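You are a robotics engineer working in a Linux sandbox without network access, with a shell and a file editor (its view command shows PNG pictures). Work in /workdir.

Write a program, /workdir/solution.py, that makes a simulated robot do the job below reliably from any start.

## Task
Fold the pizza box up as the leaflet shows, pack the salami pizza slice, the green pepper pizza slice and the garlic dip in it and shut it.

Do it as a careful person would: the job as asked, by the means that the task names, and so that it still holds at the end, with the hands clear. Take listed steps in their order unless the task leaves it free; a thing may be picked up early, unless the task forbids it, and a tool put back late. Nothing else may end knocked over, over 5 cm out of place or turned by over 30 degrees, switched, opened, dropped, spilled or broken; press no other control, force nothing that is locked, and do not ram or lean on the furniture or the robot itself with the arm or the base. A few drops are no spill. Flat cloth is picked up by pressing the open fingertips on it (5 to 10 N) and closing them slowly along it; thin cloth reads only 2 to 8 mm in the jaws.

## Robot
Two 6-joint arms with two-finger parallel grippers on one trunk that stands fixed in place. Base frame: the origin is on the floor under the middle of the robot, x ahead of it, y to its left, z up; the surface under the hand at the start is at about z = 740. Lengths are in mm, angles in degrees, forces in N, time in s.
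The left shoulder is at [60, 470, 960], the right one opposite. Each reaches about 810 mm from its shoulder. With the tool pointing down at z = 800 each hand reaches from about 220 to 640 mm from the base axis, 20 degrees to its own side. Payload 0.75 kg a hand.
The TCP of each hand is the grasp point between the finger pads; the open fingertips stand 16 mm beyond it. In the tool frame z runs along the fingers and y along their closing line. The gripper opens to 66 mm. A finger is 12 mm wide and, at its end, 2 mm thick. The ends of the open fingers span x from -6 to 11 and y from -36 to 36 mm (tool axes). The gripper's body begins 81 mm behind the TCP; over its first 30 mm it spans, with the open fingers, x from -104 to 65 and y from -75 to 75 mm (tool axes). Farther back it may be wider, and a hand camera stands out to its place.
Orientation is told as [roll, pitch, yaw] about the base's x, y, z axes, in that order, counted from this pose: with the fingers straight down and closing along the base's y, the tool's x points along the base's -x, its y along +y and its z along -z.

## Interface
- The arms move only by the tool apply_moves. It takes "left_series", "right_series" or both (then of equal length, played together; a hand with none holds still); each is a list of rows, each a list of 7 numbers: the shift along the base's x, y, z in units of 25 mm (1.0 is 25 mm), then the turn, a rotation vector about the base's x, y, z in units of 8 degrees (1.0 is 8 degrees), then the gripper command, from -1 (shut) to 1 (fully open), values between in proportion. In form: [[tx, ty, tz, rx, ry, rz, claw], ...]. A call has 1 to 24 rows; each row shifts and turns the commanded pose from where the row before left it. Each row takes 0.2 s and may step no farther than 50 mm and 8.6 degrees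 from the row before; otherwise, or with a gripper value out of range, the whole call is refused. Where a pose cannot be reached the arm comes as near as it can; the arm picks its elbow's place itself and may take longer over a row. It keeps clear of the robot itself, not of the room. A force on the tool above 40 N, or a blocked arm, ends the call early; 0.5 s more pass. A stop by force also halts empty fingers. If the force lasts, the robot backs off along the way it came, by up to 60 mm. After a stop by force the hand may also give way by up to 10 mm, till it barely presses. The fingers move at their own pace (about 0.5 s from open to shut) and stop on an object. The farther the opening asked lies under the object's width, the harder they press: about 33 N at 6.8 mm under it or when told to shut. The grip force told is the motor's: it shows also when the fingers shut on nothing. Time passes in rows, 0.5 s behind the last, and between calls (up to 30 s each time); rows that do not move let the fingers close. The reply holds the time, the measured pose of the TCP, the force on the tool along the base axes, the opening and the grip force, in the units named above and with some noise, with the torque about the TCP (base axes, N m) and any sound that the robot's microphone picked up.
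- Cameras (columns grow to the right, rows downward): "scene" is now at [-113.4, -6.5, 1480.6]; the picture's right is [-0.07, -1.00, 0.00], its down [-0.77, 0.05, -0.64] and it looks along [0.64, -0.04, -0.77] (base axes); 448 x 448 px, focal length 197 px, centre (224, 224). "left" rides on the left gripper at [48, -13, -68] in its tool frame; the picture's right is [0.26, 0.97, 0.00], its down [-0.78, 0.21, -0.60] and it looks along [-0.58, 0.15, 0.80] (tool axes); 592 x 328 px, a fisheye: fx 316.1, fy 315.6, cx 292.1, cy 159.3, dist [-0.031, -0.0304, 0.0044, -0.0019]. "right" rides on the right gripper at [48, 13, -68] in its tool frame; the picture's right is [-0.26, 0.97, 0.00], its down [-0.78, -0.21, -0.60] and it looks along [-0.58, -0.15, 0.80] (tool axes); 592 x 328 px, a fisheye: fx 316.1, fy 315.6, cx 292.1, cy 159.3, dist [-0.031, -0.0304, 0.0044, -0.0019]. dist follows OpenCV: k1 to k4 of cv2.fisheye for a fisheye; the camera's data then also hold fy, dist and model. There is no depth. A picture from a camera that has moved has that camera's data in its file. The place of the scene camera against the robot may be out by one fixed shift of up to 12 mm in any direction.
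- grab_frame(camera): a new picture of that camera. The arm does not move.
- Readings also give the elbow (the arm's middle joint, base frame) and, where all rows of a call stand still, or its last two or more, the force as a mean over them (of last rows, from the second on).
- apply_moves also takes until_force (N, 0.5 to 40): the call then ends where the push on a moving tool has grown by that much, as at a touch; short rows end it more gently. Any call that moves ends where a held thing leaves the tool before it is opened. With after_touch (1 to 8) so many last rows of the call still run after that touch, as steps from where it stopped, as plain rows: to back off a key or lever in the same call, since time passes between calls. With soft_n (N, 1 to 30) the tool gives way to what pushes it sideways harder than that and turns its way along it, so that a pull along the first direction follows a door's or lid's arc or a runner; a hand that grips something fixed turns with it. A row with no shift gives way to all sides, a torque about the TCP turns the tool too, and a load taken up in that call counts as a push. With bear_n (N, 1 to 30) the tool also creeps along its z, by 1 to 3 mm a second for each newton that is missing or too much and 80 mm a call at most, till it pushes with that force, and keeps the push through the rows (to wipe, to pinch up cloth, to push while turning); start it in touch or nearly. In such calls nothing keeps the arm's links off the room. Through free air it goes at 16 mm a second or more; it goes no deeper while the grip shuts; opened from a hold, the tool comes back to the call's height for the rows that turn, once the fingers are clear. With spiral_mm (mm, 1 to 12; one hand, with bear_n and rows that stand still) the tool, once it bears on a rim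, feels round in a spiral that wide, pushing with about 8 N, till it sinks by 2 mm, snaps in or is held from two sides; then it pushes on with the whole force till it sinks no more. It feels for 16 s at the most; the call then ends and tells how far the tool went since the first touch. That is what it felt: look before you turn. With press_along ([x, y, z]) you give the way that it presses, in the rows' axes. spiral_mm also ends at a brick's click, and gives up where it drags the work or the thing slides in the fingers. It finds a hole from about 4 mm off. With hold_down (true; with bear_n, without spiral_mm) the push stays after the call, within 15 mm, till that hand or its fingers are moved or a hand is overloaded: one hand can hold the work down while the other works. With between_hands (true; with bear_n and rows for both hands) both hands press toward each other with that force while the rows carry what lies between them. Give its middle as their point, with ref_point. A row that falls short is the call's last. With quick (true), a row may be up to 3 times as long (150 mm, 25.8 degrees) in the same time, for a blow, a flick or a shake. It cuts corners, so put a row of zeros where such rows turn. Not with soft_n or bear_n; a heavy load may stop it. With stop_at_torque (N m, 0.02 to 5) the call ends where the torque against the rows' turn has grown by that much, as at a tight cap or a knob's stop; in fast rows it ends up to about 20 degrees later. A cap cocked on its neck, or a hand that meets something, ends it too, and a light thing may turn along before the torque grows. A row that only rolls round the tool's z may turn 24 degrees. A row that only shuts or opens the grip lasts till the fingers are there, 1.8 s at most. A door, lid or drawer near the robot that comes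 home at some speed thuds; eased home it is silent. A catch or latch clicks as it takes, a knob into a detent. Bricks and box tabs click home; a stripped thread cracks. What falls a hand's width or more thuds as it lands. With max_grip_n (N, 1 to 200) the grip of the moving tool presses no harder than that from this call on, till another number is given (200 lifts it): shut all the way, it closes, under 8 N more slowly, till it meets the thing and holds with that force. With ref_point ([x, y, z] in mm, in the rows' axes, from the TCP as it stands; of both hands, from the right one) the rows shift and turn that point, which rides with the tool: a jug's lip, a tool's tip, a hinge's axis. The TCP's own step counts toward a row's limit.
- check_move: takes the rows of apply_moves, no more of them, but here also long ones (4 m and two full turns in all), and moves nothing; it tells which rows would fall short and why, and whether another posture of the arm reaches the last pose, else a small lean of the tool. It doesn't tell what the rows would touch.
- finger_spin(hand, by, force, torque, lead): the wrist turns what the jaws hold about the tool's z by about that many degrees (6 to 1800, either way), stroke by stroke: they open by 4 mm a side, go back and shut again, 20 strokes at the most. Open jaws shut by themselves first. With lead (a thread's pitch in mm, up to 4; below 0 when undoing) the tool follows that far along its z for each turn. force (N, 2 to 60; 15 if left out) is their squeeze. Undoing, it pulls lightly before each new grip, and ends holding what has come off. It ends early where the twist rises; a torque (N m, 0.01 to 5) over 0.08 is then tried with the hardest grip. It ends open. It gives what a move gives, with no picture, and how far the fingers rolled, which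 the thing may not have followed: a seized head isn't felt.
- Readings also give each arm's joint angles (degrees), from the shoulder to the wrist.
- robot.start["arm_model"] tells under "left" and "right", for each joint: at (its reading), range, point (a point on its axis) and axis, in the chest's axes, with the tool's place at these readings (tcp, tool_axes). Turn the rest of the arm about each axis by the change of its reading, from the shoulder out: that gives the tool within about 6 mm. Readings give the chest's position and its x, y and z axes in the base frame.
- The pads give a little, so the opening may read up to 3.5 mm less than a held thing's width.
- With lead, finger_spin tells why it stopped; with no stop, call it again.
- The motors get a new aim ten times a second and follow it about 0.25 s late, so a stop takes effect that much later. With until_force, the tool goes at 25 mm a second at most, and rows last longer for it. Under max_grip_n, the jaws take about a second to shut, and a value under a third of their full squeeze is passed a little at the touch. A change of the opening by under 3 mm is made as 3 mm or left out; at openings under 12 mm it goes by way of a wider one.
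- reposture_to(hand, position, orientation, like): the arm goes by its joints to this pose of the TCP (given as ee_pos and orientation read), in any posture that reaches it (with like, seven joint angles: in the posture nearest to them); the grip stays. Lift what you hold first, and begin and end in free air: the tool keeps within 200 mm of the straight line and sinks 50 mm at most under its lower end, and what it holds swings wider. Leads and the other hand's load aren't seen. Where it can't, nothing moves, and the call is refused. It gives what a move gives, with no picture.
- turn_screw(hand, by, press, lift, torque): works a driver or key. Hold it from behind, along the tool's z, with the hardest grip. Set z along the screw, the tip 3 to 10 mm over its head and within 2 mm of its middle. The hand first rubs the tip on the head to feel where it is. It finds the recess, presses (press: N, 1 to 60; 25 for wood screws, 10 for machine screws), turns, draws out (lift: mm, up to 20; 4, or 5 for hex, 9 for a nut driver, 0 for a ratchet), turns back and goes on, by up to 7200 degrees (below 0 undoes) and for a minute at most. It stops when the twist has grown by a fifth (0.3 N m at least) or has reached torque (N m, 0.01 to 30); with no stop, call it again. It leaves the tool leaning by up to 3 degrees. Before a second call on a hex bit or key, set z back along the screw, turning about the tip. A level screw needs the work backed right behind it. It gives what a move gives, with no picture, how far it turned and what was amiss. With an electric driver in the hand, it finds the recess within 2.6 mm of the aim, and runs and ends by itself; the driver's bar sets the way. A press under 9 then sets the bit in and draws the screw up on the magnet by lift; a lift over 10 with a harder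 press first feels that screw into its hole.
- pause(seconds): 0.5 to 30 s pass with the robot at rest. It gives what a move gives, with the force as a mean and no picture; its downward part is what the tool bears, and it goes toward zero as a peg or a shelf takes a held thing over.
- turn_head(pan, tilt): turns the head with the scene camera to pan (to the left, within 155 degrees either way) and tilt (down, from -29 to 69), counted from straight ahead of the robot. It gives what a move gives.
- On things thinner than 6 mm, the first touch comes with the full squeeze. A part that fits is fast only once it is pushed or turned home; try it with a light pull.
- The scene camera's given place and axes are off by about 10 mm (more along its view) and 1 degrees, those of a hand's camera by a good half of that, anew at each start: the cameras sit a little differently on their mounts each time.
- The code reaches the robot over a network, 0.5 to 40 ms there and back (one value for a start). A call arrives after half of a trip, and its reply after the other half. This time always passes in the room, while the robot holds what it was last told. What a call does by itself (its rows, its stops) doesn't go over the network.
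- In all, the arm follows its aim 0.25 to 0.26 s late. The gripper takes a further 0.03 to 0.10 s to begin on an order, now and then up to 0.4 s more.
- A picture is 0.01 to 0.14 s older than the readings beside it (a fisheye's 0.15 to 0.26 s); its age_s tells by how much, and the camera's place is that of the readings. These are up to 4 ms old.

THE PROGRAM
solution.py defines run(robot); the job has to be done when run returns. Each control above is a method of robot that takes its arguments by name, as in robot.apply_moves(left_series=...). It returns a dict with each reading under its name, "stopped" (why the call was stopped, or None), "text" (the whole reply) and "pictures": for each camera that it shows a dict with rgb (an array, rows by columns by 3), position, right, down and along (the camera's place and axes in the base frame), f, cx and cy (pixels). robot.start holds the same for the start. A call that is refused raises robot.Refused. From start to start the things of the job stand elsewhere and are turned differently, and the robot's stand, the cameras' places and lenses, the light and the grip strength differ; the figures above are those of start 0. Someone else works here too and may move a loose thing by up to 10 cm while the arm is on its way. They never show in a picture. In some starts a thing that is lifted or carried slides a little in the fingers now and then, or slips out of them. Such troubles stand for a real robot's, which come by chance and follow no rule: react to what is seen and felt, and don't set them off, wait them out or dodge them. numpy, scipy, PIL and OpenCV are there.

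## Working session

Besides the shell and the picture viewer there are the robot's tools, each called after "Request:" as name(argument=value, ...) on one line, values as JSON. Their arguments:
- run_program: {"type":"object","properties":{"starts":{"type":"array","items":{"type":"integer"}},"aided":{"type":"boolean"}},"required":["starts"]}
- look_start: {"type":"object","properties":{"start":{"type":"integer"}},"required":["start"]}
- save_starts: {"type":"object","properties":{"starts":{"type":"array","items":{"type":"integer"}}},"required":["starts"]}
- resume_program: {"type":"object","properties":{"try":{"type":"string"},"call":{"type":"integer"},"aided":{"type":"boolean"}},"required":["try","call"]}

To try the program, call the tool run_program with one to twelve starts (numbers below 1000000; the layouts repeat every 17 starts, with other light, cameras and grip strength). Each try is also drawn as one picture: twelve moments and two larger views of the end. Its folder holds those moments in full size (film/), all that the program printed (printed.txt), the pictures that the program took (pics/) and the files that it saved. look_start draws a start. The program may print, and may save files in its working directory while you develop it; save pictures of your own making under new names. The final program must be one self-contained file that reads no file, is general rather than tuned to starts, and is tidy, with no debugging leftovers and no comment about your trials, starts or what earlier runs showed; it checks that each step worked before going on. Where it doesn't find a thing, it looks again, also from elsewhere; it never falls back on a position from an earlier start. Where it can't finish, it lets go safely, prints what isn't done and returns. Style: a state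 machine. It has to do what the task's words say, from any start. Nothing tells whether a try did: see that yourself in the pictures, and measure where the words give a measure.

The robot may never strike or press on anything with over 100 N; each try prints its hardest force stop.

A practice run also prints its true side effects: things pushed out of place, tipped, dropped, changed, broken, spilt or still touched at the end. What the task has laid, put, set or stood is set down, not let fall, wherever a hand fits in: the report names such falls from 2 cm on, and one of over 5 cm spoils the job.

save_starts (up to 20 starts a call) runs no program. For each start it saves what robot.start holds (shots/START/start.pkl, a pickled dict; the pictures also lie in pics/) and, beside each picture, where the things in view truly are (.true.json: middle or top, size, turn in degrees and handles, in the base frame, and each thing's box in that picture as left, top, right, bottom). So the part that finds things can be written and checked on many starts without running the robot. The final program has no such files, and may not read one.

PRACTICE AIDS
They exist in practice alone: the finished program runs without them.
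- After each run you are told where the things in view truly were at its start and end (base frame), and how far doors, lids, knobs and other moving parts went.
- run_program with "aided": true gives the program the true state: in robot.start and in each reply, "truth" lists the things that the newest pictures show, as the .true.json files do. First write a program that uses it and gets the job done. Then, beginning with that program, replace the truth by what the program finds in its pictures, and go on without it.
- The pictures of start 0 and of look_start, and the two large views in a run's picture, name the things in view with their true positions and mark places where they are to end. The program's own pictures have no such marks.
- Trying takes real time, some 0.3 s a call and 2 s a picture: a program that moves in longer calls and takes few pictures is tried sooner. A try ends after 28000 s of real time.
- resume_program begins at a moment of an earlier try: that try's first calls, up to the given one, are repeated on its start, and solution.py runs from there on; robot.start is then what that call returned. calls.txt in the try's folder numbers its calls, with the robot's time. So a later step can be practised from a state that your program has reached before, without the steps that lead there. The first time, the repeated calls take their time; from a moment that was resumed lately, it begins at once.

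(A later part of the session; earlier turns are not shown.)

Request:
run_program(starts=[102,103,104,105,106,107,108,109,110,111,112,113])

```text
start 102: the program ran to its end; ended at 1264 s after 732 calls; force stops 0; side effects: none; picture: runs/075_start102/film.png
truly, at the start (base frame, mm): pizza box middle [539.0, -265.0, 741.0], turned 5.0 degrees; salami pizza slice middle [636.0, 243.0, 761.0], turned -90.0 degrees; pizza box inside top [539.0, -264.0, 743.0], turned 5.0 degrees; green pepper pizza slice middle [549.0, 242.0, 761.0], turned 90.0 degrees; garlic dip middle [454.0, 243.0, 764.0], turned -90.0 degrees; pizza box left back ear middle [418.0, -160.0, 741.0], turned to 0.0 degrees (shut 90.0, open 0.0); pizza box left lid wing middle [417.0, -45.0, 741.0], turned to 0.0 degrees (shut 90.0, open 0.0); pizza box left side middle [428.0, -275.0, 741.0], turned to 0.0 degrees (shut 90.0, open 0.0); pizza box back wall middle [528.0, -149.0, 741.0], turned to -0.0 degrees (shut 90.0, open 0.0); pizza box lid middle [518.0, -39.0, 741.0], turned to 0.0 degrees (shut 90.0, open 0.0); pizza box lid flap middle [508.0, 67.0, 741.0], turned to 0.0 degrees (shut 90.0, open 0.0); pizza box left front ear middle [439.0, -392.0, 741.0], turned to -0.0 degrees (shut 90.0, open 0.0); pizza box right lid wing middle [618.0, -26.0, 741.0], turned to 0.0 degrees (shut 90.0, open 0.0); pizza box right back ear middle [639.0, -140.0, 741.0], turned to 0.0 degrees (shut 90.0, open 0.0); pizza serving board middle [544.0, 243.0, 746.0], turned -90.0 degrees; pizza box front wall middle [549.0, -381.0, 741.0], turned to -0.0 degrees (shut 90.0, open 0.0)
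truly, at the end (base frame, mm): pizza box middle [413.0, 0.0, 741.0], turned -180.0 degrees; salami pizza slice middle [447.0, 11.0, 752.0], turned 88.0 degrees; pizza box inside top [413.0, -2.0, 743.0], turned -180.0 degrees; green pepper pizza slice middle [378.0, 2.0, 752.0], turned 93.0 degrees; garlic dip middle [412.0, -45.0, 755.0], turned -115.0 degrees; pizza serving board middle [544.0, 243.0, 746.0], turned -90.0 degrees
truly, parts that move: pizza box left back ear turns from 90 (shut) to 0 (open) degrees: 0 at the start, -14.7 to 154.7 on the way, 89.5 at the end; pizza box left lid wing turns from 90 (shut) to 0 (open) degrees: 0 at the start, 0 to 159.8 on the way, 94.3 at the end; pizza box left side turns from 90 (shut) to 0 (open) degrees: 0 at the start, 0 to 143 on the way, 90.5 at the end; pizza box back wall turns from 90 (shut) to 0 (open) degrees: -0 at the start, -2.2 to 90.6 on the way, 87.6 at the end; pizza box lid turns from 90 (shut) to 0 (open) degrees: 0 at the start, -2 to 94.7 on the way, 94.6 at the end; pizza box lid flap turns from 90 (shut) to 0 (open) degrees: 0 at the start, 0 to 142.4 on the way, 85.1 at the end; pizza box left front ear turns from 90 (shut) to 0 (open) degrees: -0 at the start, -14.4 to 155.6 on the way, 89.6 at the end; pizza box right lid wing turns from 90 (shut) to 0 (open) degrees: 0 at the start, 0 to 155.7 on the way, 89.6 at the end

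start 103: the program ran to its end; ended at 1247 s after 736 calls; force stops 0; side effects: none; picture: runs/075_start103/film.png
truly, at the start (base frame, mm): pizza box middle [496.0, -273.0, 741.0], turned 10.0 degrees; salami pizza slice middle [642.0, 241.0, 761.0], turned -90.0 degrees; pizza box inside top [495.0, -272.0, 743.0], turned 10.0 degrees; green pepper pizza slice middle [555.0, 239.0, 761.0], turned 90.0 degrees; garlic dip middle [460.0, 240.0, 764.0], turned -90.0 degrees; pizza box left back ear middle [366.0, -179.0, 741.0], turned to 0.0 degrees (shut 90.0, open 0.0); pizza box left lid wing middle [355.0, -65.0, 741.0], turned to 0.0 degrees (shut 90.0, open 0.0); pizza box back wall middle [475.0, -159.0, 741.0], turned to -0.0 degrees (shut 90.0, open 0.0); pizza box left side middle [386.0, -293.0, 741.0], turned to 0.0 degrees (shut 90.0, open 0.0); pizza box lid middle [455.0, -50.0, 741.0], turned to 0.0 degrees (shut 90.0, open 0.0); pizza box lid flap middle [436.0, 55.0, 741.0], turned to 0.0 degrees (shut 90.0, open 0.0); pizza serving board middle [550.0, 240.0, 746.0], turned -90.0 degrees; pizza box right back ear middle [584.0, -140.0, 741.0], turned to 0.0 degrees (shut 90.0, open 0.0); pizza box right lid wing middle [554.0, -28.0, 741.0], turned to 0.0 degrees (shut 90.0, open 0.0); pizza box left front ear middle [408.0, -409.0, 741.0], turned to -0.0 degrees (shut 90.0, open 0.0); pizza box right side middle [605.0, -253.0, 741.0], turned to 0.0 degrees (shut 90.0, open 0.0)
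truly, at the end (base frame, mm): pizza box middle [413.0, 4.0, 741.0], turned -179.0 degrees; salami pizza slice middle [448.0, 13.0, 752.0], turned 89.0 degrees; pizza box inside top [413.0, 3.0, 743.0], turned -179.0 degrees; green pepper pizza slice middle [378.0, 3.0, 752.0], turned 93.0 degrees; garlic dip middle [415.0, -42.0, 755.0], turned -121.0 degrees
truly, parts that move: pizza box left back ear turns from 90 (shut) to 0 (open) degrees: 0 at the start, -8.1 to 156.8 on the way, 89.5 at the end; pizza box left lid wing turns from 90 (shut) to 0 (open) degrees: 0 at the start, 0 to 160.5 on the way, 94.9 at the end; pizza box back wall turns from 90 (shut) to 0 (open) degrees: -0 at the start, -0.8 to 90.6 on the way, 87.6 at the end; pizza box left side turns from 90 (shut) to 0 (open) degrees: 0 at the start, 0 to 139.8 on the way, 90.5 at the end; pizza box lid turns from 90 (shut) to 0 (open) degrees: 0 at the start, -1.5 to 94.7 on the way, 94.6 at the end; pizza box lid flap turns from 90 (shut) to 0 (open) degrees: 0 at the start, 0 to 145.5 on the way, 85.1 at the end; pizza box right back ear turns from 90 (shut) to 0 (open) degrees: 0 at the start, -17.1 to 155.2 on the way, 89.5 at the end; pizza box right lid wing turns from 90 (shut) to 0 (open) degrees: 0 at the start, 0 to 154.3 on the way, 89.7 at the end
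pack: the garlic dip is gone from its place

start 104: the program ran to its end; ended at 1138 s after 639 calls; force stops 1, the hardest at 45 N; side effects: none; picture: runs/075_start104/film.png
truly, at the start (base frame, mm): pizza box middle [264.0, -195.0, 741.0], turned -5.0 degrees; salami pizza slice middle [442.0, 291.0, 761.0], turned -90.0 degrees; pizza box inside top [264.0, -193.0, 743.0], turned -5.0 degrees; green pepper pizza slice middle [355.0, 289.0, 761.0], turned 90.0 degrees; garlic dip middle [260.0, 290.0, 764.0], turned -90.0 degrees; pizza serving board middle [350.0, 290.0, 746.0], turned -90.0 degrees; pizza box lid flap middle [295.0, 138.0, 741.0], turned to 0.0 degrees (shut 90.0, open 0.0); pizza box back wall middle [275.0, -79.0, 741.0], turned to -0.0 degrees (shut 90.0, open 0.0); pizza box right back ear middle [385.0, -90.0, 741.0], turned to 0.0 degrees (shut 90.0, open 0.0); pizza box lid middle [285.0, 32.0, 741.0], turned to 0.0 degrees (shut 90.0, open 0.0); pizza box left back ear middle [164.0, -69.0, 741.0], turned to 0.0 degrees (shut 90.0, open 0.0); pizza box right lid wing middle [386.0, 25.0, 741.0], turned to 0.0 degrees (shut 90.0, open 0.0); pizza box right side middle [375.0, -205.0, 741.0], turned to 0.0 degrees (shut 90.0, open 0.0); pizza box left lid wing middle [185.0, 44.0, 741.0], turned to 0.0 degrees (shut 90.0, open 0.0); pizza box left side middle [153.0, -184.0, 741.0], turned to -0.0 degrees (shut 90.0, open 0.0); pizza box front wall middle [253.0, -310.0, 741.0], turned to -0.0 degrees (shut 90.0, open 0.0)
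truly, at the end (base frame, mm): pizza box middle [398.0, 16.0, 741.0], turned -180.0 degrees; salami pizza slice middle [426.0, 28.0, 752.0], turned 90.0 degrees; pizza box inside top [398.0, 14.0, 743.0], turned -180.0 degrees; green pepper pizza slice middle [364.0, 20.0, 752.0], turned 92.0 degrees; garlic dip middle [397.0, -28.0, 755.0], turned -104.0 degrees; pizza serving board middle [350.0, 290.0, 746.0], turned -90.0 degrees
truly, parts that move: pizza box lid flap turns from 90 (shut) to 0 (open) degrees: 0 at the start, 0 to 140.1 on the way, 85.1 at the end; pizza box back wall turns from 90 (shut) to 0 (open) degrees: -0 at the start, -1.1 to 90.6 on the way, 87.6 at the end; pizza box right back ear turns from 90 (shut) to 0 (open) degrees: 0 at the start, -12.3 to 159.3 on the way, 89.5 at the end; pizza box lid turns from 90 (shut) to 0 (open) degrees: 0 at the start, -1.6 to 94.7 on the way, 94.6 at the end; pizza box left back ear turns from 90 (shut) to 0 (open) degrees: 0 at the start, -7.2 to 157 on the way, 89.4 at the end; pizza box right lid wing turns from 90 (shut) to 0 (open) degrees: 0 at the start, 0 to 153 on the way, 88.8 at the end; pizza box right side turns from 90 (shut) to 0 (open) degrees: 0 at the start, 0 to 141.8 on the way, 90.6 at the end; pizza box left lid wing turns from 90 (shut) to 0 (open) degrees: 0 at the start, 0 to 158.8 on the way, 93.6 at the end

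start 105: the program ran to its end; ended at 1064 s after 606 calls; force stops 0; side effects: none; picture: runs/075_start105/film.png
truly, at the start (base frame, mm): pizza box middle [329.0, -65.0, 741.0], turned -5.0 degrees; salami pizza slice middle [440.0, 452.0, 761.0], turned -89.0 degrees; pizza box inside top [329.0, -63.0, 743.0], turned -5.0 degrees; green pepper pizza slice middle [353.0, 450.0, 761.0], turned 91.0 degrees; garlic dip middle [258.0, 449.0, 764.0], turned -89.0 degrees; pizza box back wall middle [339.0, 51.0, 741.0], turned to -0.0 degrees (shut 90.0, open 0.0); pizza box right back ear middle [449.0, 41.0, 741.0], turned to 0.0 degrees (shut 90.0, open 0.0); pizza box right side middle [440.0, -74.0, 741.0], turned to 0.0 degrees (shut 90.0, open 0.0); pizza box left back ear middle [228.0, 60.0, 741.0], turned to 0.0 degrees (shut 90.0, open 0.0); pizza box left side middle [218.0, -55.0, 741.0], turned to 0.0 degrees (shut 90.0, open 0.0); pizza box lid middle [349.0, 162.0, 741.0], turned to 0.0 degrees (shut 90.0, open 0.0); pizza box right lid wing middle [450.0, 156.0, 741.0], turned to 0.0 degrees (shut 90.0, open 0.0); pizza box left lid wing middle [248.0, 174.0, 741.0], turned to 0.0 degrees (shut 90.0, open 0.0); pizza serving board middle [348.0, 450.0, 746.0], turned -89.0 degrees; pizza box front wall middle [319.0, -180.0, 741.0], turned to -0.0 degrees (shut 90.0, open 0.0); pizza box right front ear middle [429.0, -191.0, 741.0], turned to -0.0 degrees (shut 90.0, open 0.0)
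truly, at the end (base frame, mm): pizza box middle [394.0, 16.0, 741.0], turned -180.0 degrees; salami pizza slice middle [425.0, 28.0, 752.0], turned 90.0 degrees; pizza box inside top [394.0, 14.0, 743.0], turned -180.0 degrees; green pepper pizza slice middle [360.0, 20.0, 752.0], turned 93.0 degrees; garlic dip middle [394.0, -28.0, 755.0], turned -139.0 degrees; pizza serving board middle [348.0, 450.0, 746.0], turned -89.0 degrees
truly, parts that move: pizza box back wall turns from 90 (shut) to 0 (open) degrees: -0 at the start, -0.8 to 90.6 on the way, 87.6 at the end; pizza box right back ear turns from 90 (shut) to 0 (open) degrees: 0 at the start, -18.9 to 154.5 on the way, 89.4 at the end; pizza box right side turns from 90 (shut) to 0 (open) degrees: 0 at the start, 0 to 144.3 on the way, 90 at the end; pizza box left back ear turns from 90 (shut) to 0 (open) degrees: 0 at the start, -12.1 to 156.6 on the way, 89.5 at the end; pizza box left side turns from 90 (shut) to 0 (open) degrees: 0 at the start, 0 to 141.7 on the way, 90.8 at the end; pizza box lid turns from 90 (shut) to 0 (open) degrees: 0 at the start, -2 to 94.7 on the way, 94.6 at the end; pizza box right lid wing turns from 90 (shut) to 0 (open) degrees: 0 at the start, 0 to 153.6 on the way, 89.4 at the end; pizza box left lid wing turns from 90 (shut) to 0 (open) degrees: 0 at the start, 0 to 158.6 on the way, 93.6 at the end

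start 106: the program ran to its end; ended at 1100 s after 632 calls; force stops 1, the hardest at 40 N; side effects: none; picture: runs/075_start106/film.png
truly, at the start (base frame, mm): pizza box middle [352.0, -178.0, 741.0], turned -9.0 degrees; salami pizza slice middle [492.0, 290.0, 761.0], turned -90.0 degrees; pizza box inside top [352.0, -177.0, 743.0], turned -9.0 degrees; green pepper pizza slice middle [405.0, 289.0, 761.0], turned 90.0 degrees; garlic dip middle [310.0, 290.0, 764.0], turned -90.0 degrees; pizza box back wall middle [370.0, -64.0, 741.0], turned to -0.0 degrees (shut 90.0, open 0.0); pizza box left back ear middle [260.0, -47.0, 741.0], turned to 0.0 degrees (shut 90.0, open 0.0); pizza box left side middle [242.0, -161.0, 741.0], turned to 0.0 degrees (shut 90.0, open 0.0); pizza serving board middle [400.0, 290.0, 746.0], turned -90.0 degrees; pizza box lid middle [387.0, 46.0, 741.0], turned to 0.0 degrees (shut 90.0, open 0.0); pizza box right back ear middle [480.0, -81.0, 741.0], turned to 0.0 degrees (shut 90.0, open 0.0); pizza box left lid wing middle [288.0, 65.0, 741.0], turned to 0.0 degrees (shut 90.0, open 0.0); pizza box right side middle [462.0, -196.0, 741.0], turned to 0.0 degrees (shut 90.0, open 0.0); pizza box right lid wing middle [488.0, 34.0, 741.0], turned to 0.0 degrees (shut 90.0, open 0.0); pizza box front wall middle [334.0, -293.0, 741.0], turned to -0.0 degrees (shut 90.0, open 0.0); pizza box left front ear middle [224.0, -277.0, 741.0], turned to -0.0 degrees (shut 90.0, open 0.0)
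truly, at the end (base frame, mm): pizza box middle [382.0, 32.0, 741.0], turned -180.0 degrees; salami pizza slice middle [412.0, 40.0, 752.0], turned 90.0 degrees; pizza box inside top [382.0, 30.0, 743.0], turned -180.0 degrees; green pepper pizza slice middle [348.0, 33.0, 752.0], turned 93.0 degrees; garlic dip middle [378.0, -10.0, 755.0], turned -112.0 degrees; pizza serving board middle [400.0, 290.0, 746.0], turned -90.0 degrees
truly, parts that move: pizza box back wall turns from 90 (shut) to 0 (open) degrees: -0 at the start, -2.4 to 90.6 on the way, 87.6 at the end; pizza box left back ear turns from 90 (shut) to 0 (open) degrees: 0 at the start, -8.2 to 156.1 on the way, 89.4 at the end; pizza box left side turns from 90 (shut) to 0 (open) degrees: 0 at the start, 0 to 139.9 on the way, 89.6 at the end; pizza box lid turns from 90 (shut) to 0 (open) degrees: 0 at the start, -1.6 to 94.7 on the way, 94.6 at the end; pizza box right back ear turns from 90 (shut) to 0 (open) degrees: 0 at the start, -19.3 to 156.6 on the way, 89.4 at the end; pizza box left lid wing turns from 90 (shut) to 0 (open) degrees: 0 at the start, 0 to 160.7 on the way, 95 at the end; pizza box right side turns from 90 (shut) to 0 (open) degrees: 0 at the start, 0 to 144.4 on the way, 89.6 at the end; pizza box right lid wing turns from 90 (shut) to 0 (open) degrees: 0 at the start, 0 to 151.6 on the way, 89.4 at the end

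start 107: the program ran to its end; ended at 1094 s after 612 calls; force stops 0; side effects: none; picture: runs/075_start107/film.png
truly, at the start (base frame, mm): pizza box middle [289.0, -90.0, 741.0], turned 11.0 degrees; salami pizza slice middle [442.0, 390.0, 761.0], turned -90.0 degrees; pizza box inside top [288.0, -88.0, 743.0], turned 11.0 degrees; green pepper pizza slice middle [355.0, 389.0, 761.0], turned 90.0 degrees; garlic dip middle [260.0, 390.0, 764.0], turned -90.0 degrees; pizza box back wall middle [266.0, 24.0, 741.0], turned to -0.0 degrees (shut 90.0, open 0.0); pizza box right back ear middle [375.0, 45.0, 741.0], turned to 0.0 degrees (shut 90.0, open 0.0); pizza box lid middle [245.0, 133.0, 741.0], turned to -0.0 degrees (shut 90.0, open 0.0); pizza box left back ear middle [157.0, 2.0, 741.0], turned to 0.0 degrees (shut 90.0, open 0.0); pizza box right lid wing middle [343.0, 156.0, 741.0], turned to 0.0 degrees (shut 90.0, open 0.0); pizza box right side middle [398.0, -68.0, 741.0], turned to 0.0 degrees (shut 90.0, open 0.0); pizza box left lid wing middle [145.0, 117.0, 741.0], turned to 0.0 degrees (shut 90.0, open 0.0); pizza serving board middle [350.0, 390.0, 746.0], turned -90.0 degrees; pizza box left side middle [180.0, -111.0, 741.0], turned to 0.0 degrees (shut 90.0, open 0.0); pizza box lid flap middle [224.0, 237.0, 741.0], turned to 0.0 degrees (shut 90.0, open 0.0); pizza box front wall middle [311.0, -204.0, 741.0], turned to -0.0 degrees (shut 90.0, open 0.0)
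truly, at the end (base frame, mm): pizza box middle [394.0, 18.0, 741.0], turned 179.0 degrees; salami pizza slice middle [426.0, 29.0, 752.0], turned 89.0 degrees; pizza box inside top [394.0, 16.0, 743.0], turned 179.0 degrees; green pepper pizza slice middle [360.0, 21.0, 752.0], turned 91.0 degrees; garlic dip middle [397.0, -25.0, 755.0], turned -124.0 degrees; pizza serving board middle [350.0, 390.0, 746.0], turned -90.0 degrees
truly, parts that move: pizza box back wall turns from 90 (shut) to 0 (open) degrees: -0 at the start, -3.7 to 90.5 on the way, 87.6 at the end; pizza box right back ear turns from 90 (shut) to 0 (open) degrees: 0 at the start, -22 to 152.6 on the way, 89.4 at the end; pizza box lid turns from 90 (shut) to 0 (open) degrees: -0 at the start, -1.6 to 94.7 on the way, 94.6 at the end; pizza box left back ear turns from 90 (shut) to 0 (open) degrees: 0 at the start, -9.7 to 154.3 on the way, 89.4 at the end; pizza box right lid wing turns from 90 (shut) to 0 (open) degrees: 0 at the start, 0 to 154.4 on the way, 89.9 at the end; pizza box right side turns from 90 (shut) to 0 (open) degrees: 0 at the start, 0 to 145.5 on the way, 89.8 at the end; pizza box left lid wing turns from 90 (shut) to 0 (open) degrees: 0 at the start, 0 to 159.7 on the way, 94.3 at the end; pizza box left side turns from 90 (shut) to 0 (open) degrees: 0 at the start, 0 to 140.6 on the way, 89.7 at the end

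start 108: the program ran to its end; ended at 1073 s after 612 calls; force stops 0; side effects: none; picture: runs/075_start108/film.png
truly, at the start (base frame, mm): pizza box middle [393.0, -161.0, 741.0], turned 0.0 degrees; salami pizza slice middle [542.0, 291.0, 761.0], turned -90.0 degrees; pizza box inside top [393.0, -160.0, 743.0], turned 0.0 degrees; green pepper pizza slice middle [455.0, 289.0, 761.0], turned 90.0 degrees; garlic dip middle [360.0, 290.0, 764.0], turned -90.0 degrees; pizza serving board middle [450.0, 290.0, 746.0], turned -90.0 degrees; pizza box lid flap middle [395.0, 172.0, 741.0], turned to 0.0 degrees (shut 90.0, open 0.0); pizza box left back ear middle [283.0, -45.0, 741.0], turned to 0.0 degrees (shut 90.0, open 0.0); pizza box left side middle [282.0, -161.0, 741.0], turned to 0.0 degrees (shut 90.0, open 0.0); pizza box back wall middle [394.0, -45.0, 741.0], turned to -0.0 degrees (shut 90.0, open 0.0); pizza box lid middle [395.0, 66.0, 741.0], turned to 0.0 degrees (shut 90.0, open 0.0); pizza box left lid wing middle [294.0, 70.0, 741.0], turned to 0.0 degrees (shut 90.0, open 0.0); pizza box right lid wing middle [496.0, 69.0, 741.0], turned to 0.0 degrees (shut 90.0, open 0.0); pizza box right back ear middle [505.0, -46.0, 741.0], turned to 0.0 degrees (shut 90.0, open 0.0); pizza box left front ear middle [282.0, -278.0, 741.0], turned to -0.0 degrees (shut 90.0, open 0.0); pizza box right side middle [505.0, -162.0, 741.0], turned to 0.0 degrees (shut 90.0, open 0.0)
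truly, at the end (base frame, mm): pizza box middle [398.0, 16.0, 741.0], turned 179.0 degrees; salami pizza slice middle [429.0, 26.0, 752.0], turned 89.0 degrees; pizza box inside top [398.0, 15.0, 743.0], turned 179.0 degrees; green pepper pizza slice middle [363.0, 18.0, 752.0], turned 92.0 degrees; garlic dip middle [395.0, -27.0, 755.0], turned -114.0 degrees; pizza serving board middle [450.0, 290.0, 746.0], turned -90.0 degrees
truly, parts that move: pizza box lid flap turns from 90 (shut) to 0 (open) degrees: 0 at the start, 0 to 140.3 on the way, 85.1 at the end; pizza box left back ear turns from 90 (shut) to 0 (open) degrees: 0 at the start, -8.9 to 155.1 on the way, 89.4 at the end; pizza box left side turns from 90 (shut) to 0 (open) degrees: 0 at the start, 0 to 140.2 on the way, 89.7 at the end; pizza box back wall turns from 90 (shut) to 0 (open) degrees: -0 at the start, -4.3 to 90.6 on the way, 87.6 at the end; pizza box lid turns from 90 (shut) to 0 (open) degrees: 0 at the start, -1.4 to 94.7 on the way, 94.6 at the end; pizza box left lid wing turns from 90 (shut) to 0 (open) degrees: 0 at the start, 0 to 153.5 on the way, 90.2 at the end; pizza box right lid wing turns from 90 (shut) to 0 (open) degrees: 0 at the start, 0 to 151 on the way, 89.4 at the end; pizza box right back ear turns from 90 (shut) to 0 (open) degrees: 0 at the start, -15.2 to 155 on the way, 89.4 at the end

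start 109: the program ran to its end; ended at 1086 s after 605 calls; force stops 0; side effects: none; picture: runs/075_start109/film.png
truly, at the start (base frame, mm): pizza box middle [406.0, -88.0, 741.0], turned 3.0 degrees; salami pizza slice middle [542.0, 390.0, 761.0], turned -90.0 degrees; pizza box inside top [406.0, -86.0, 743.0], turned 3.0 degrees; green pepper pizza slice middle [455.0, 389.0, 761.0], turned 90.0 degrees; garlic dip middle [360.0, 390.0, 764.0], turned -90.0 degrees; pizza box back wall middle [399.0, 28.0, 741.0], turned to -0.0 degrees (shut 90.0, open 0.0); pizza box left back ear middle [289.0, 21.0, 741.0], turned to 0.0 degrees (shut 90.0, open 0.0); pizza box left side middle [295.0, -95.0, 741.0], turned to 0.0 degrees (shut 90.0, open 0.0); pizza box right back ear middle [510.0, 34.0, 741.0], turned to 0.0 degrees (shut 90.0, open 0.0); pizza box lid middle [393.0, 139.0, 741.0], turned to 0.0 degrees (shut 90.0, open 0.0); pizza box left lid wing middle [292.0, 136.0, 741.0], turned to 0.0 degrees (shut 90.0, open 0.0); pizza box right side middle [517.0, -82.0, 741.0], turned to 0.0 degrees (shut 90.0, open 0.0); pizza box front wall middle [413.0, -204.0, 741.0], turned to -0.0 degrees (shut 90.0, open 0.0); pizza box left front ear middle [302.0, -212.0, 741.0], turned to -0.0 degrees (shut 90.0, open 0.0); pizza box wall top middle [415.0, -232.0, 741.0], turned to -0.0 degrees (shut 90.0, open 0.0); pizza box right lid wing middle [494.0, 148.0, 741.0], turned to 0.0 degrees (shut 90.0, open 0.0)
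truly, at the end (base frame, mm): pizza box middle [391.0, 18.0, 741.0], turned -179.0 degrees; salami pizza slice middle [422.0, 29.0, 752.0], turned 90.0 degrees; pizza box inside top [391.0, 16.0, 743.0], turned -179.0 degrees; green pepper pizza slice middle [356.0, 23.0, 752.0], turned 94.0 degrees; garlic dip middle [391.0, -24.0, 755.0], turned -130.0 degrees; pizza serving board middle [450.0, 390.0, 746.0], turned -90.0 degrees
truly, parts that move: pizza box back wall turns from 90 (shut) to 0 (open) degrees: -0 at the start, -2.3 to 90.6 on the way, 87.6 at the end; pizza box left back ear turns from 90 (shut) to 0 (open) degrees: 0 at the start, -11.1 to 155.6 on the way, 89.4 at the end; pizza box left side turns from 90 (shut) to 0 (open) degrees: 0 at the start, 0 to 141.3 on the way, 89.6 at the end; pizza box right back ear turns from 90 (shut) to 0 (open) degrees: 0 at the start, -18.5 to 158.3 on the way, 89.4 at the end; pizza box lid turns from 90 (shut) to 0 (open) degrees: 0 at the start, -1.6 to 94.7 on the way, 94.6 at the end; pizza box left lid wing turns from 90 (shut) to 0 (open) degrees: 0 at the start, 0 to 157.1 on the way, 92.7 at the end; pizza box right side turns from 90 (shut) to 0 (open) degrees: 0 at the start, 0 to 144.1 on the way, 89.9 at the end; pizza box front wall turns from 90 (shut) to 0 (open) degrees: -0 at the start, -0.1 to 90.6 on the way, 89.4 at the end

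start 110: the program ran to its end; ended at 1107 s after 636 calls; force stops 1, the hardest at 43 N; side effects: none; picture: runs/075_start110/film.png
truly, at the start (base frame, mm): pizza box middle [339.0, -186.0, 741.0], turned 22.0 degrees; salami pizza slice middle [492.0, 290.0, 761.0], turned -90.0 degrees; pizza box inside top [338.0, -185.0, 743.0], turned 22.0 degrees; green pepper pizza slice middle [405.0, 289.0, 761.0], turned 90.0 degrees; garlic dip middle [310.0, 290.0, 764.0], turned -90.0 degrees; pizza box back wall middle [295.0, -79.0, 741.0], turned to -0.0 degrees (shut 90.0, open 0.0); pizza box right back ear middle [398.0, -37.0, 741.0], turned to 0.0 degrees (shut 90.0, open 0.0); pizza box lid middle [253.0, 24.0, 741.0], turned to -0.0 degrees (shut 90.0, open 0.0); pizza box right lid wing middle [345.0, 65.0, 741.0], turned to 0.0 degrees (shut 90.0, open 0.0); pizza box right side middle [442.0, -145.0, 741.0], turned to -0.0 degrees (shut 90.0, open 0.0); pizza serving board middle [400.0, 290.0, 746.0], turned -90.0 degrees; pizza box left back ear middle [192.0, -121.0, 741.0], turned to 0.0 degrees (shut 90.0, open 0.0); pizza box left lid wing middle [158.0, -11.0, 741.0], turned to 0.0 degrees (shut 90.0, open 0.0); pizza box left side middle [236.0, -228.0, 741.0], turned to 0.0 degrees (shut 90.0, open 0.0); pizza box lid flap middle [213.0, 123.0, 741.0], turned to 0.0 degrees (shut 90.0, open 0.0); pizza box front wall middle [383.0, -294.0, 741.0], turned to -0.0 degrees (shut 90.0, open 0.0)
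truly, at the end (base frame, mm): pizza box middle [395.0, 17.0, 741.0], turned -180.0 degrees; salami pizza slice middle [427.0, 28.0, 752.0], turned 90.0 degrees; pizza box inside top [395.0, 15.0, 743.0], turned -180.0 degrees; green pepper pizza slice middle [359.0, 20.0, 752.0], turned 94.0 degrees; garlic dip middle [395.0, -24.0, 755.0], turned -110.0 degrees; pizza serving board middle [400.0, 290.0, 746.0], turned -90.0 degrees
truly, parts that move: pizza box back wall turns from 90 (shut) to 0 (open) degrees: -0 at the start, -2.2 to 90.6 on the way, 87.6 at the end; pizza box right back ear turns from 90 (shut) to 0 (open) degrees: 0 at the start, -13.4 to 159 on the way, 89.5 at the end; pizza box lid turns from 90 (shut) to 0 (open) degrees: -0 at the start, -1.9 to 94.7 on the way, 94.6 at the end; pizza box right lid wing turns from 90 (shut) to 0 (open) degrees: 0 at the start, 0 to 152.5 on the way, 89.2 at the end; pizza box right side turns from 90 (shut) to 0 (open) degrees: -0 at the start, -0 to 142.3 on the way, 90.2 at the end; pizza box left back ear turns from 90 (shut) to 0 (open) degrees: 0 at the start, -11.5 to 156.8 on the way, 89.4 at the end; pizza box left lid wing turns from 90 (shut) to 0 (open) degrees: 0 at the start, 0 to 155.5 on the way, 91.7 at the end; pizza box left side turns from 90 (shut) to 0 (open) degrees: 0 at the start, 0 to 141.4 on the way, 89.8 at the end

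start 111: the program ran to its end; ended at 1129 s after 647 calls; force stops 0; side effects: none; picture: runs/075_start111/film.png
truly, at the start (base frame, mm): pizza box middle [322.0, -167.0, 741.0], turned 12.0 degrees; salami pizza slice middle [489.0, 345.0, 761.0], turned -90.0 degrees; pizza box inside top [322.0, -166.0, 743.0], turned 12.0 degrees; green pepper pizza slice middle [402.0, 344.0, 761.0], turned 90.0 degrees; garlic dip middle [307.0, 345.0, 764.0], turned -90.0 degrees; pizza box right back ear middle [408.0, -32.0, 741.0], turned to 0.0 degrees (shut 90.0, open 0.0); pizza box back wall middle [299.0, -53.0, 741.0], turned to -0.0 degrees (shut 90.0, open 0.0); pizza box right lid wing middle [375.0, 79.0, 741.0], turned to 0.0 degrees (shut 90.0, open 0.0); pizza box lid middle [277.0, 55.0, 741.0], turned to -0.0 degrees (shut 90.0, open 0.0); pizza box right side middle [431.0, -145.0, 741.0], turned to 0.0 degrees (shut 90.0, open 0.0); pizza box left back ear middle [190.0, -76.0, 741.0], turned to 0.0 degrees (shut 90.0, open 0.0); pizza serving board middle [397.0, 344.0, 746.0], turned -90.0 degrees; pizza box left lid wing middle [177.0, 38.0, 741.0], turned to 0.0 degrees (shut 90.0, open 0.0); pizza box lid flap middle [255.0, 160.0, 741.0], turned to 0.0 degrees (shut 90.0, open 0.0); pizza box left side middle [213.0, -190.0, 741.0], turned to -0.0 degrees (shut 90.0, open 0.0); pizza box right front ear middle [455.0, -260.0, 741.0], turned to -0.0 degrees (shut 90.0, open 0.0)
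truly, at the end (base frame, mm): pizza box middle [395.0, 28.0, 741.0], turned 179.0 degrees; salami pizza slice middle [428.0, 38.0, 752.0], turned 89.0 degrees; pizza box inside top [395.0, 26.0, 743.0], turned 179.0 degrees; green pepper pizza slice middle [361.0, 30.0, 752.0], turned 92.0 degrees; garlic dip middle [397.0, -17.0, 755.0], turned -118.0 degrees; pizza serving board middle [397.0, 344.0, 746.0], turned -90.0 degrees
truly, parts that move: pizza box right back ear turns from 90 (shut) to 0 (open) degrees: 0 at the start, -13.8 to 157.9 on the way, 89.4 at the end; pizza box back wall turns from 90 (shut) to 0 (open) degrees: -0 at the start, -2.2 to 90.5 on the way, 87.6 at the end; pizza box right lid wing turns from 90 (shut) to 0 (open) degrees: 0 at the start, 0 to 151.2 on the way, 89.5 at the end; pizza box lid turns from 90 (shut) to 0 (open) degrees: -0 at the start, -2 to 94.7 on the way, 94.6 at the end; pizza box right side turns from 90 (shut) to 0 (open) degrees: 0 at the start, 0 to 142.5 on the way, 90 at the end; pizza box left back ear turns from 90 (shut) to 0 (open) degrees: 0 at the start, -11.1 to 153.2 on the way, 89.4 at the end; pizza box left lid wing turns from 90 (shut) to 0 (open) degrees: 0 at the start, 0 to 156.8 on the way, 92.7 at the end; pizza box lid flap turns from 90 (shut) to 0 (open) degrees: 0 at the start, 0 to 142 on the way, 85.1 at the end

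start 112: the program ran to its end; ended at 1111 s after 612 calls; force stops 0; side effects: none; picture: runs/075_start112/film.png
truly, at the start (base frame, mm): pizza box middle [466.0, -218.0, 741.0], turned -1.0 degrees; salami pizza slice middle [542.0, 290.0, 761.0], turned -90.0 degrees; pizza box inside top [466.0, -217.0, 743.0], turned -1.0 degrees; green pepper pizza slice middle [455.0, 289.0, 761.0], turned 90.0 degrees; garlic dip middle [360.0, 290.0, 764.0], turned -90.0 degrees; pizza box left back ear middle [357.0, -100.0, 741.0], turned to 0.0 degrees (shut 90.0, open 0.0); pizza box left lid wing middle [370.0, 14.0, 741.0], turned to 0.0 degrees (shut 90.0, open 0.0); pizza box back wall middle [468.0, -102.0, 741.0], turned to -0.0 degrees (shut 90.0, open 0.0); pizza box lid middle [471.0, 9.0, 741.0], turned to 0.0 degrees (shut 90.0, open 0.0); pizza box left side middle [355.0, -216.0, 741.0], turned to 0.0 degrees (shut 90.0, open 0.0); pizza box lid flap middle [473.0, 115.0, 741.0], turned to 0.0 degrees (shut 90.0, open 0.0); pizza box right lid wing middle [572.0, 10.0, 741.0], turned to 0.0 degrees (shut 90.0, open 0.0); pizza box right back ear middle [579.0, -105.0, 741.0], turned to 0.0 degrees (shut 90.0, open 0.0); pizza serving board middle [450.0, 290.0, 746.0], turned -90.0 degrees; pizza box left front ear middle [353.0, -334.0, 741.0], turned to -0.0 degrees (shut 90.0, open 0.0); pizza box right side middle [577.0, -221.0, 741.0], turned to 0.0 degrees (shut 90.0, open 0.0)
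truly, at the end (base frame, mm): pizza box middle [391.0, 20.0, 741.0], turned -180.0 degrees; salami pizza slice middle [422.0, 30.0, 752.0], turned 90.0 degrees; pizza box inside top [391.0, 18.0, 743.0], turned -180.0 degrees; green pepper pizza slice middle [356.0, 23.0, 752.0], turned 93.0 degrees; garlic dip middle [389.0, -24.0, 755.0], turned -116.0 degrees; pizza serving board middle [450.0, 290.0, 746.0], turned -90.0 degrees
truly, parts that move: pizza box left back ear turns from 90 (shut) to 0 (open) degrees: 0 at the start, -14.4 to 156.4 on the way, 89.4 at the end; pizza box left lid wing turns from 90 (shut) to 0 (open) degrees: 0 at the start, 0 to 162.3 on the way, 96 at the end; pizza box back wall turns from 90 (shut) to 0 (open) degrees: -0 at the start, -1.1 to 90.5 on the way, 87.6 at the end; pizza box lid turns from 90 (shut) to 0 (open) degrees: 0 at the start, -1.8 to 94.7 on the way, 94.6 at the end; pizza box left side turns from 90 (shut) to 0 (open) degrees: 0 at the start, 0 to 142.8 on the way, 89.6 at the end; pizza box lid flap turns from 90 (shut) to 0 (open) degrees: 0 at the start, 0 to 142.6 on the way, 85.1 at the end; pizza box right lid wing turns from 90 (shut) to 0 (open) degrees: 0 at the start, 0 to 152.8 on the way, 89.3 at the end; pizza box right back ear turns from 90 (shut) to 0 (open) degrees: 0 at the start, -27 to 150 on the way, 89.4 at the end
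crease_lid: the box does not look as it should

start 113: the program ran to its end; ended at 1271 s after 740 calls; force stops 0; side effects: none; picture: runs/075_start113/film.png
truly, at the start (base frame, mm): pizza box middle [485.0, -262.0, 741.0], turned 7.0 degrees; salami pizza slice middle [634.0, 302.0, 761.0], turned -91.0 degrees; pizza box inside top [485.0, -260.0, 743.0], turned 7.0 degrees; green pepper pizza slice middle [547.0, 302.0, 761.0], turned 89.0 degrees; garlic dip middle [452.0, 304.0, 764.0], turned -91.0 degrees; pizza box left back ear middle [362.0, -160.0, 741.0], turned to 0.0 degrees (shut 90.0, open 0.0); pizza box left side middle [375.0, -275.0, 741.0], turned to 0.0 degrees (shut 90.0, open 0.0); pizza box back wall middle [472.0, -146.0, 741.0], turned to -0.0 degrees (shut 90.0, open 0.0); pizza box left lid wing middle [358.0, -44.0, 741.0], turned to 0.0 degrees (shut 90.0, open 0.0); pizza box lid middle [459.0, -36.0, 741.0], turned to 0.0 degrees (shut 90.0, open 0.0); pizza box left front ear middle [388.0, -391.0, 741.0], turned to -0.0 degrees (shut 90.0, open 0.0); pizza box right back ear middle [582.0, -134.0, 741.0], turned to 0.0 degrees (shut 90.0, open 0.0); pizza box front wall middle [499.0, -377.0, 741.0], turned to -0.0 degrees (shut 90.0, open 0.0); pizza box right side middle [596.0, -249.0, 741.0], turned to 0.0 degrees (shut 90.0, open 0.0); pizza box right lid wing middle [559.0, -21.0, 741.0], turned to 0.0 degrees (shut 90.0, open 0.0); pizza box wall top middle [502.0, -405.0, 741.0], turned to -0.0 degrees (shut 90.0, open 0.0)
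truly, at the end (base frame, mm): pizza box middle [406.0, -5.0, 741.0], turned 179.0 degrees; salami pizza slice middle [436.0, 4.0, 752.0], turned 86.0 degrees; pizza box inside top [406.0, -6.0, 743.0], turned 179.0 degrees; green pepper pizza slice middle [369.0, -2.0, 752.0], turned 91.0 degrees; garlic dip middle [405.0, -49.0, 755.0], turned -124.0 degrees; pizza serving board middle [542.0, 303.0, 746.0], turned -91.0 degrees
truly, parts that move: pizza box left back ear turns from 90 (shut) to 0 (open) degrees: 0 at the start, -12 to 154.8 on the way, 89.5 at the end; pizza box left side turns from 90 (shut) to 0 (open) degrees: 0 at the start, 0 to 141.7 on the way, 91.1 at the end; pizza box back wall turns from 90 (shut) to 0 (open) degrees: -0 at the start, -2.7 to 90.6 on the way, 87.6 at the end; pizza box left lid wing turns from 90 (shut) to 0 (open) degrees: 0 at the start, 0 to 160.1 on the way, 94.6 at the end; pizza box lid turns from 90 (shut) to 0 (open) degrees: 0 at the start, -1.7 to 94.7 on the way, 94.6 at the end; pizza box left front ear turns from 90 (shut) to 0 (open) degrees: -0 at the start, -11.7 to 156.6 on the way, 89.6 at the end; pizza box right back ear turns from 90 (shut) to 0 (open) degrees: 0 at the start, -23.8 to 158 on the way, 89.5 at the end; pizza box front wall turns from 90 (shut) to 0 (open) degrees: -0 at the start, -1.4 to 90.6 on the way, 89.5 at the end
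```

```bash
cd /workdir && for s in 102 103 104 105 106 107 108 109 110 111 112 113; do d=runs/075_start$s; echo "== $s: $(cat $d/printed.txt | tr '\n' '|')  clicks: $(grep -c -i click $d/calls.txt)"; done; ls runs/075_start102 runs/075_start102/film; head -5 runs/075_start102/calls.txt; grep -i -n "stop" runs/075_start104/calls.txt runs/075_start106/calls.txt runs/075_start110/calls.txt | cut -c1-250
```

```text
== 102:   clicks: 0
== 103: pack: the garlic dip is gone from its place|  clicks: 0
== 104:   clicks: 0
== 105:   clicks: 0
== 106:   clicks: 0
== 107:   clicks: 0
== 108:   clicks: 0
== 109:   clicks: 0
== 110:   clicks: 0
== 111:   clicks: 0
== 112: crease_lid: the box does not look as it should|  clicks: 0
== 113:   clicks: 0
runs/075_start102:
calls.txt
film
film.png
pics
printed.txt
solution.py

runs/075_start102/film:
00_0s.png
01_32s.png
02_69s.png
03_148s.png
04_207s.png
05_306s.png
06_436s.png
07_600s.png
08_780s.png
09_963s.png
10_1124s.png
11_1264s.png
1 3.1 s apply_moves
2 6.3 s apply_moves
3 7.5 s turn_head
4 7.5 s grab_frame
5 10.6 s apply_moves
```

View /workdir/runs/075_start103/film.png

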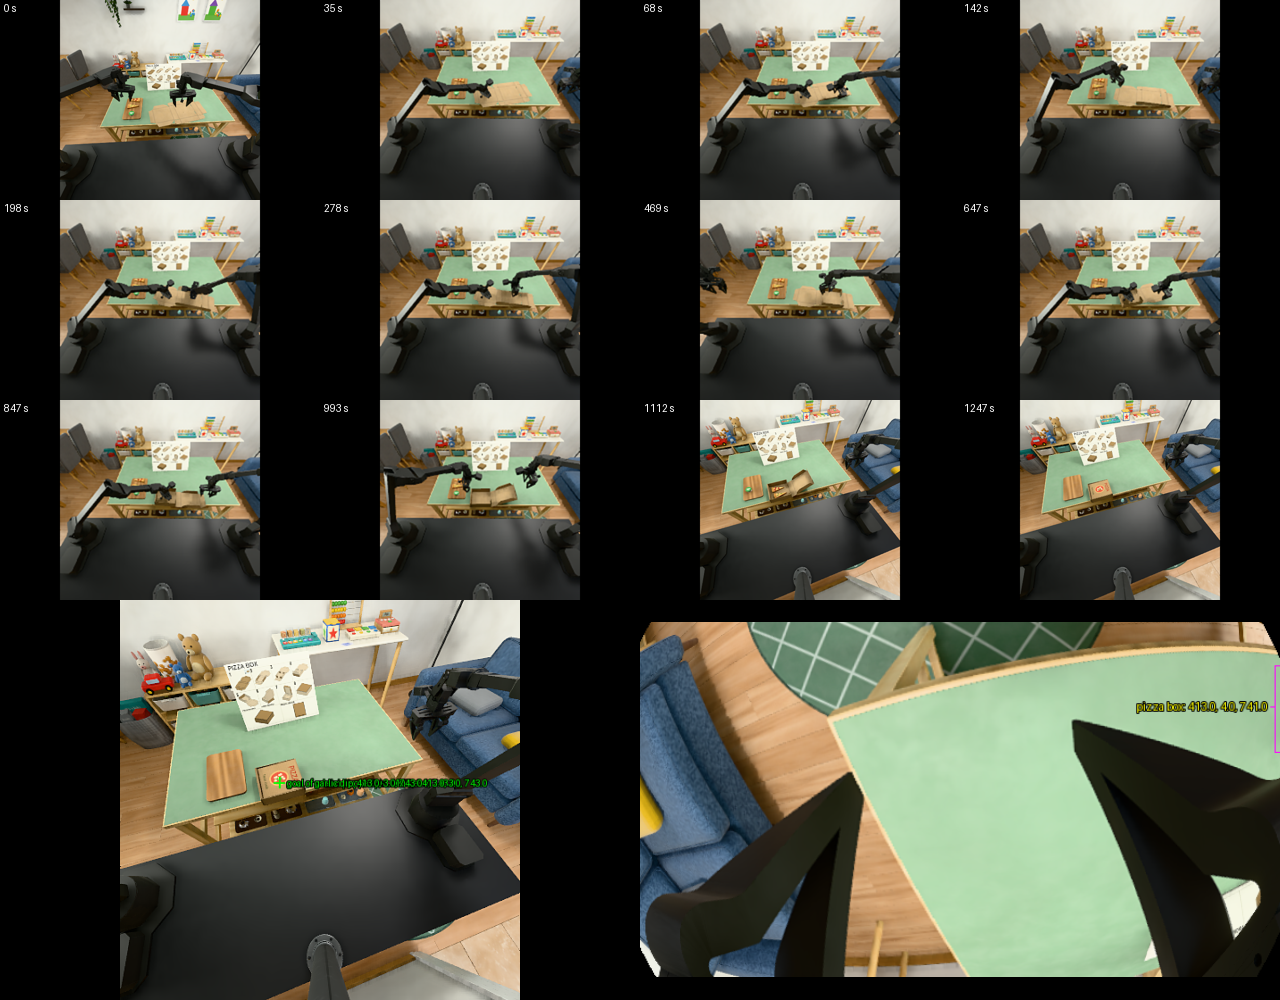

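```bash
cd /workdir && ls runs/075_start102/pics | tail -12; python3 - <<'E'
import glob,cv2,numpy as np
A=[];B=[]
for s in range(102,114):
    r=sorted(glob.glob('runs/075_start%d/pics/*_right.png'%s)); l=sorted(glob.glob('runs/075_start%d/pics/*_left.png'%s))
    for L,f in ((A,r[-1]),(B,l[-2])):
        im=cv2.resize(cv2.imread(f),(444,246)); cv2.putText(im,str(s),(5,22),0,0.7,(0,0,255),2); L.append(im)
for L,n in ((A,'shut'),(B,'packed')):
    cv2.imwrite('/tmp/%s.png'%n,np.vstack([np.hstack(L[i:i+3]) for i in range(0,12,3)]))
E
```

```text
740_left.json
740_left.png
742_right.json
742_right.png
749_left.json
749_left.png
752_left.json
752_left.png
759_right.json
759_right.png
786_right.json
786_right.png
```

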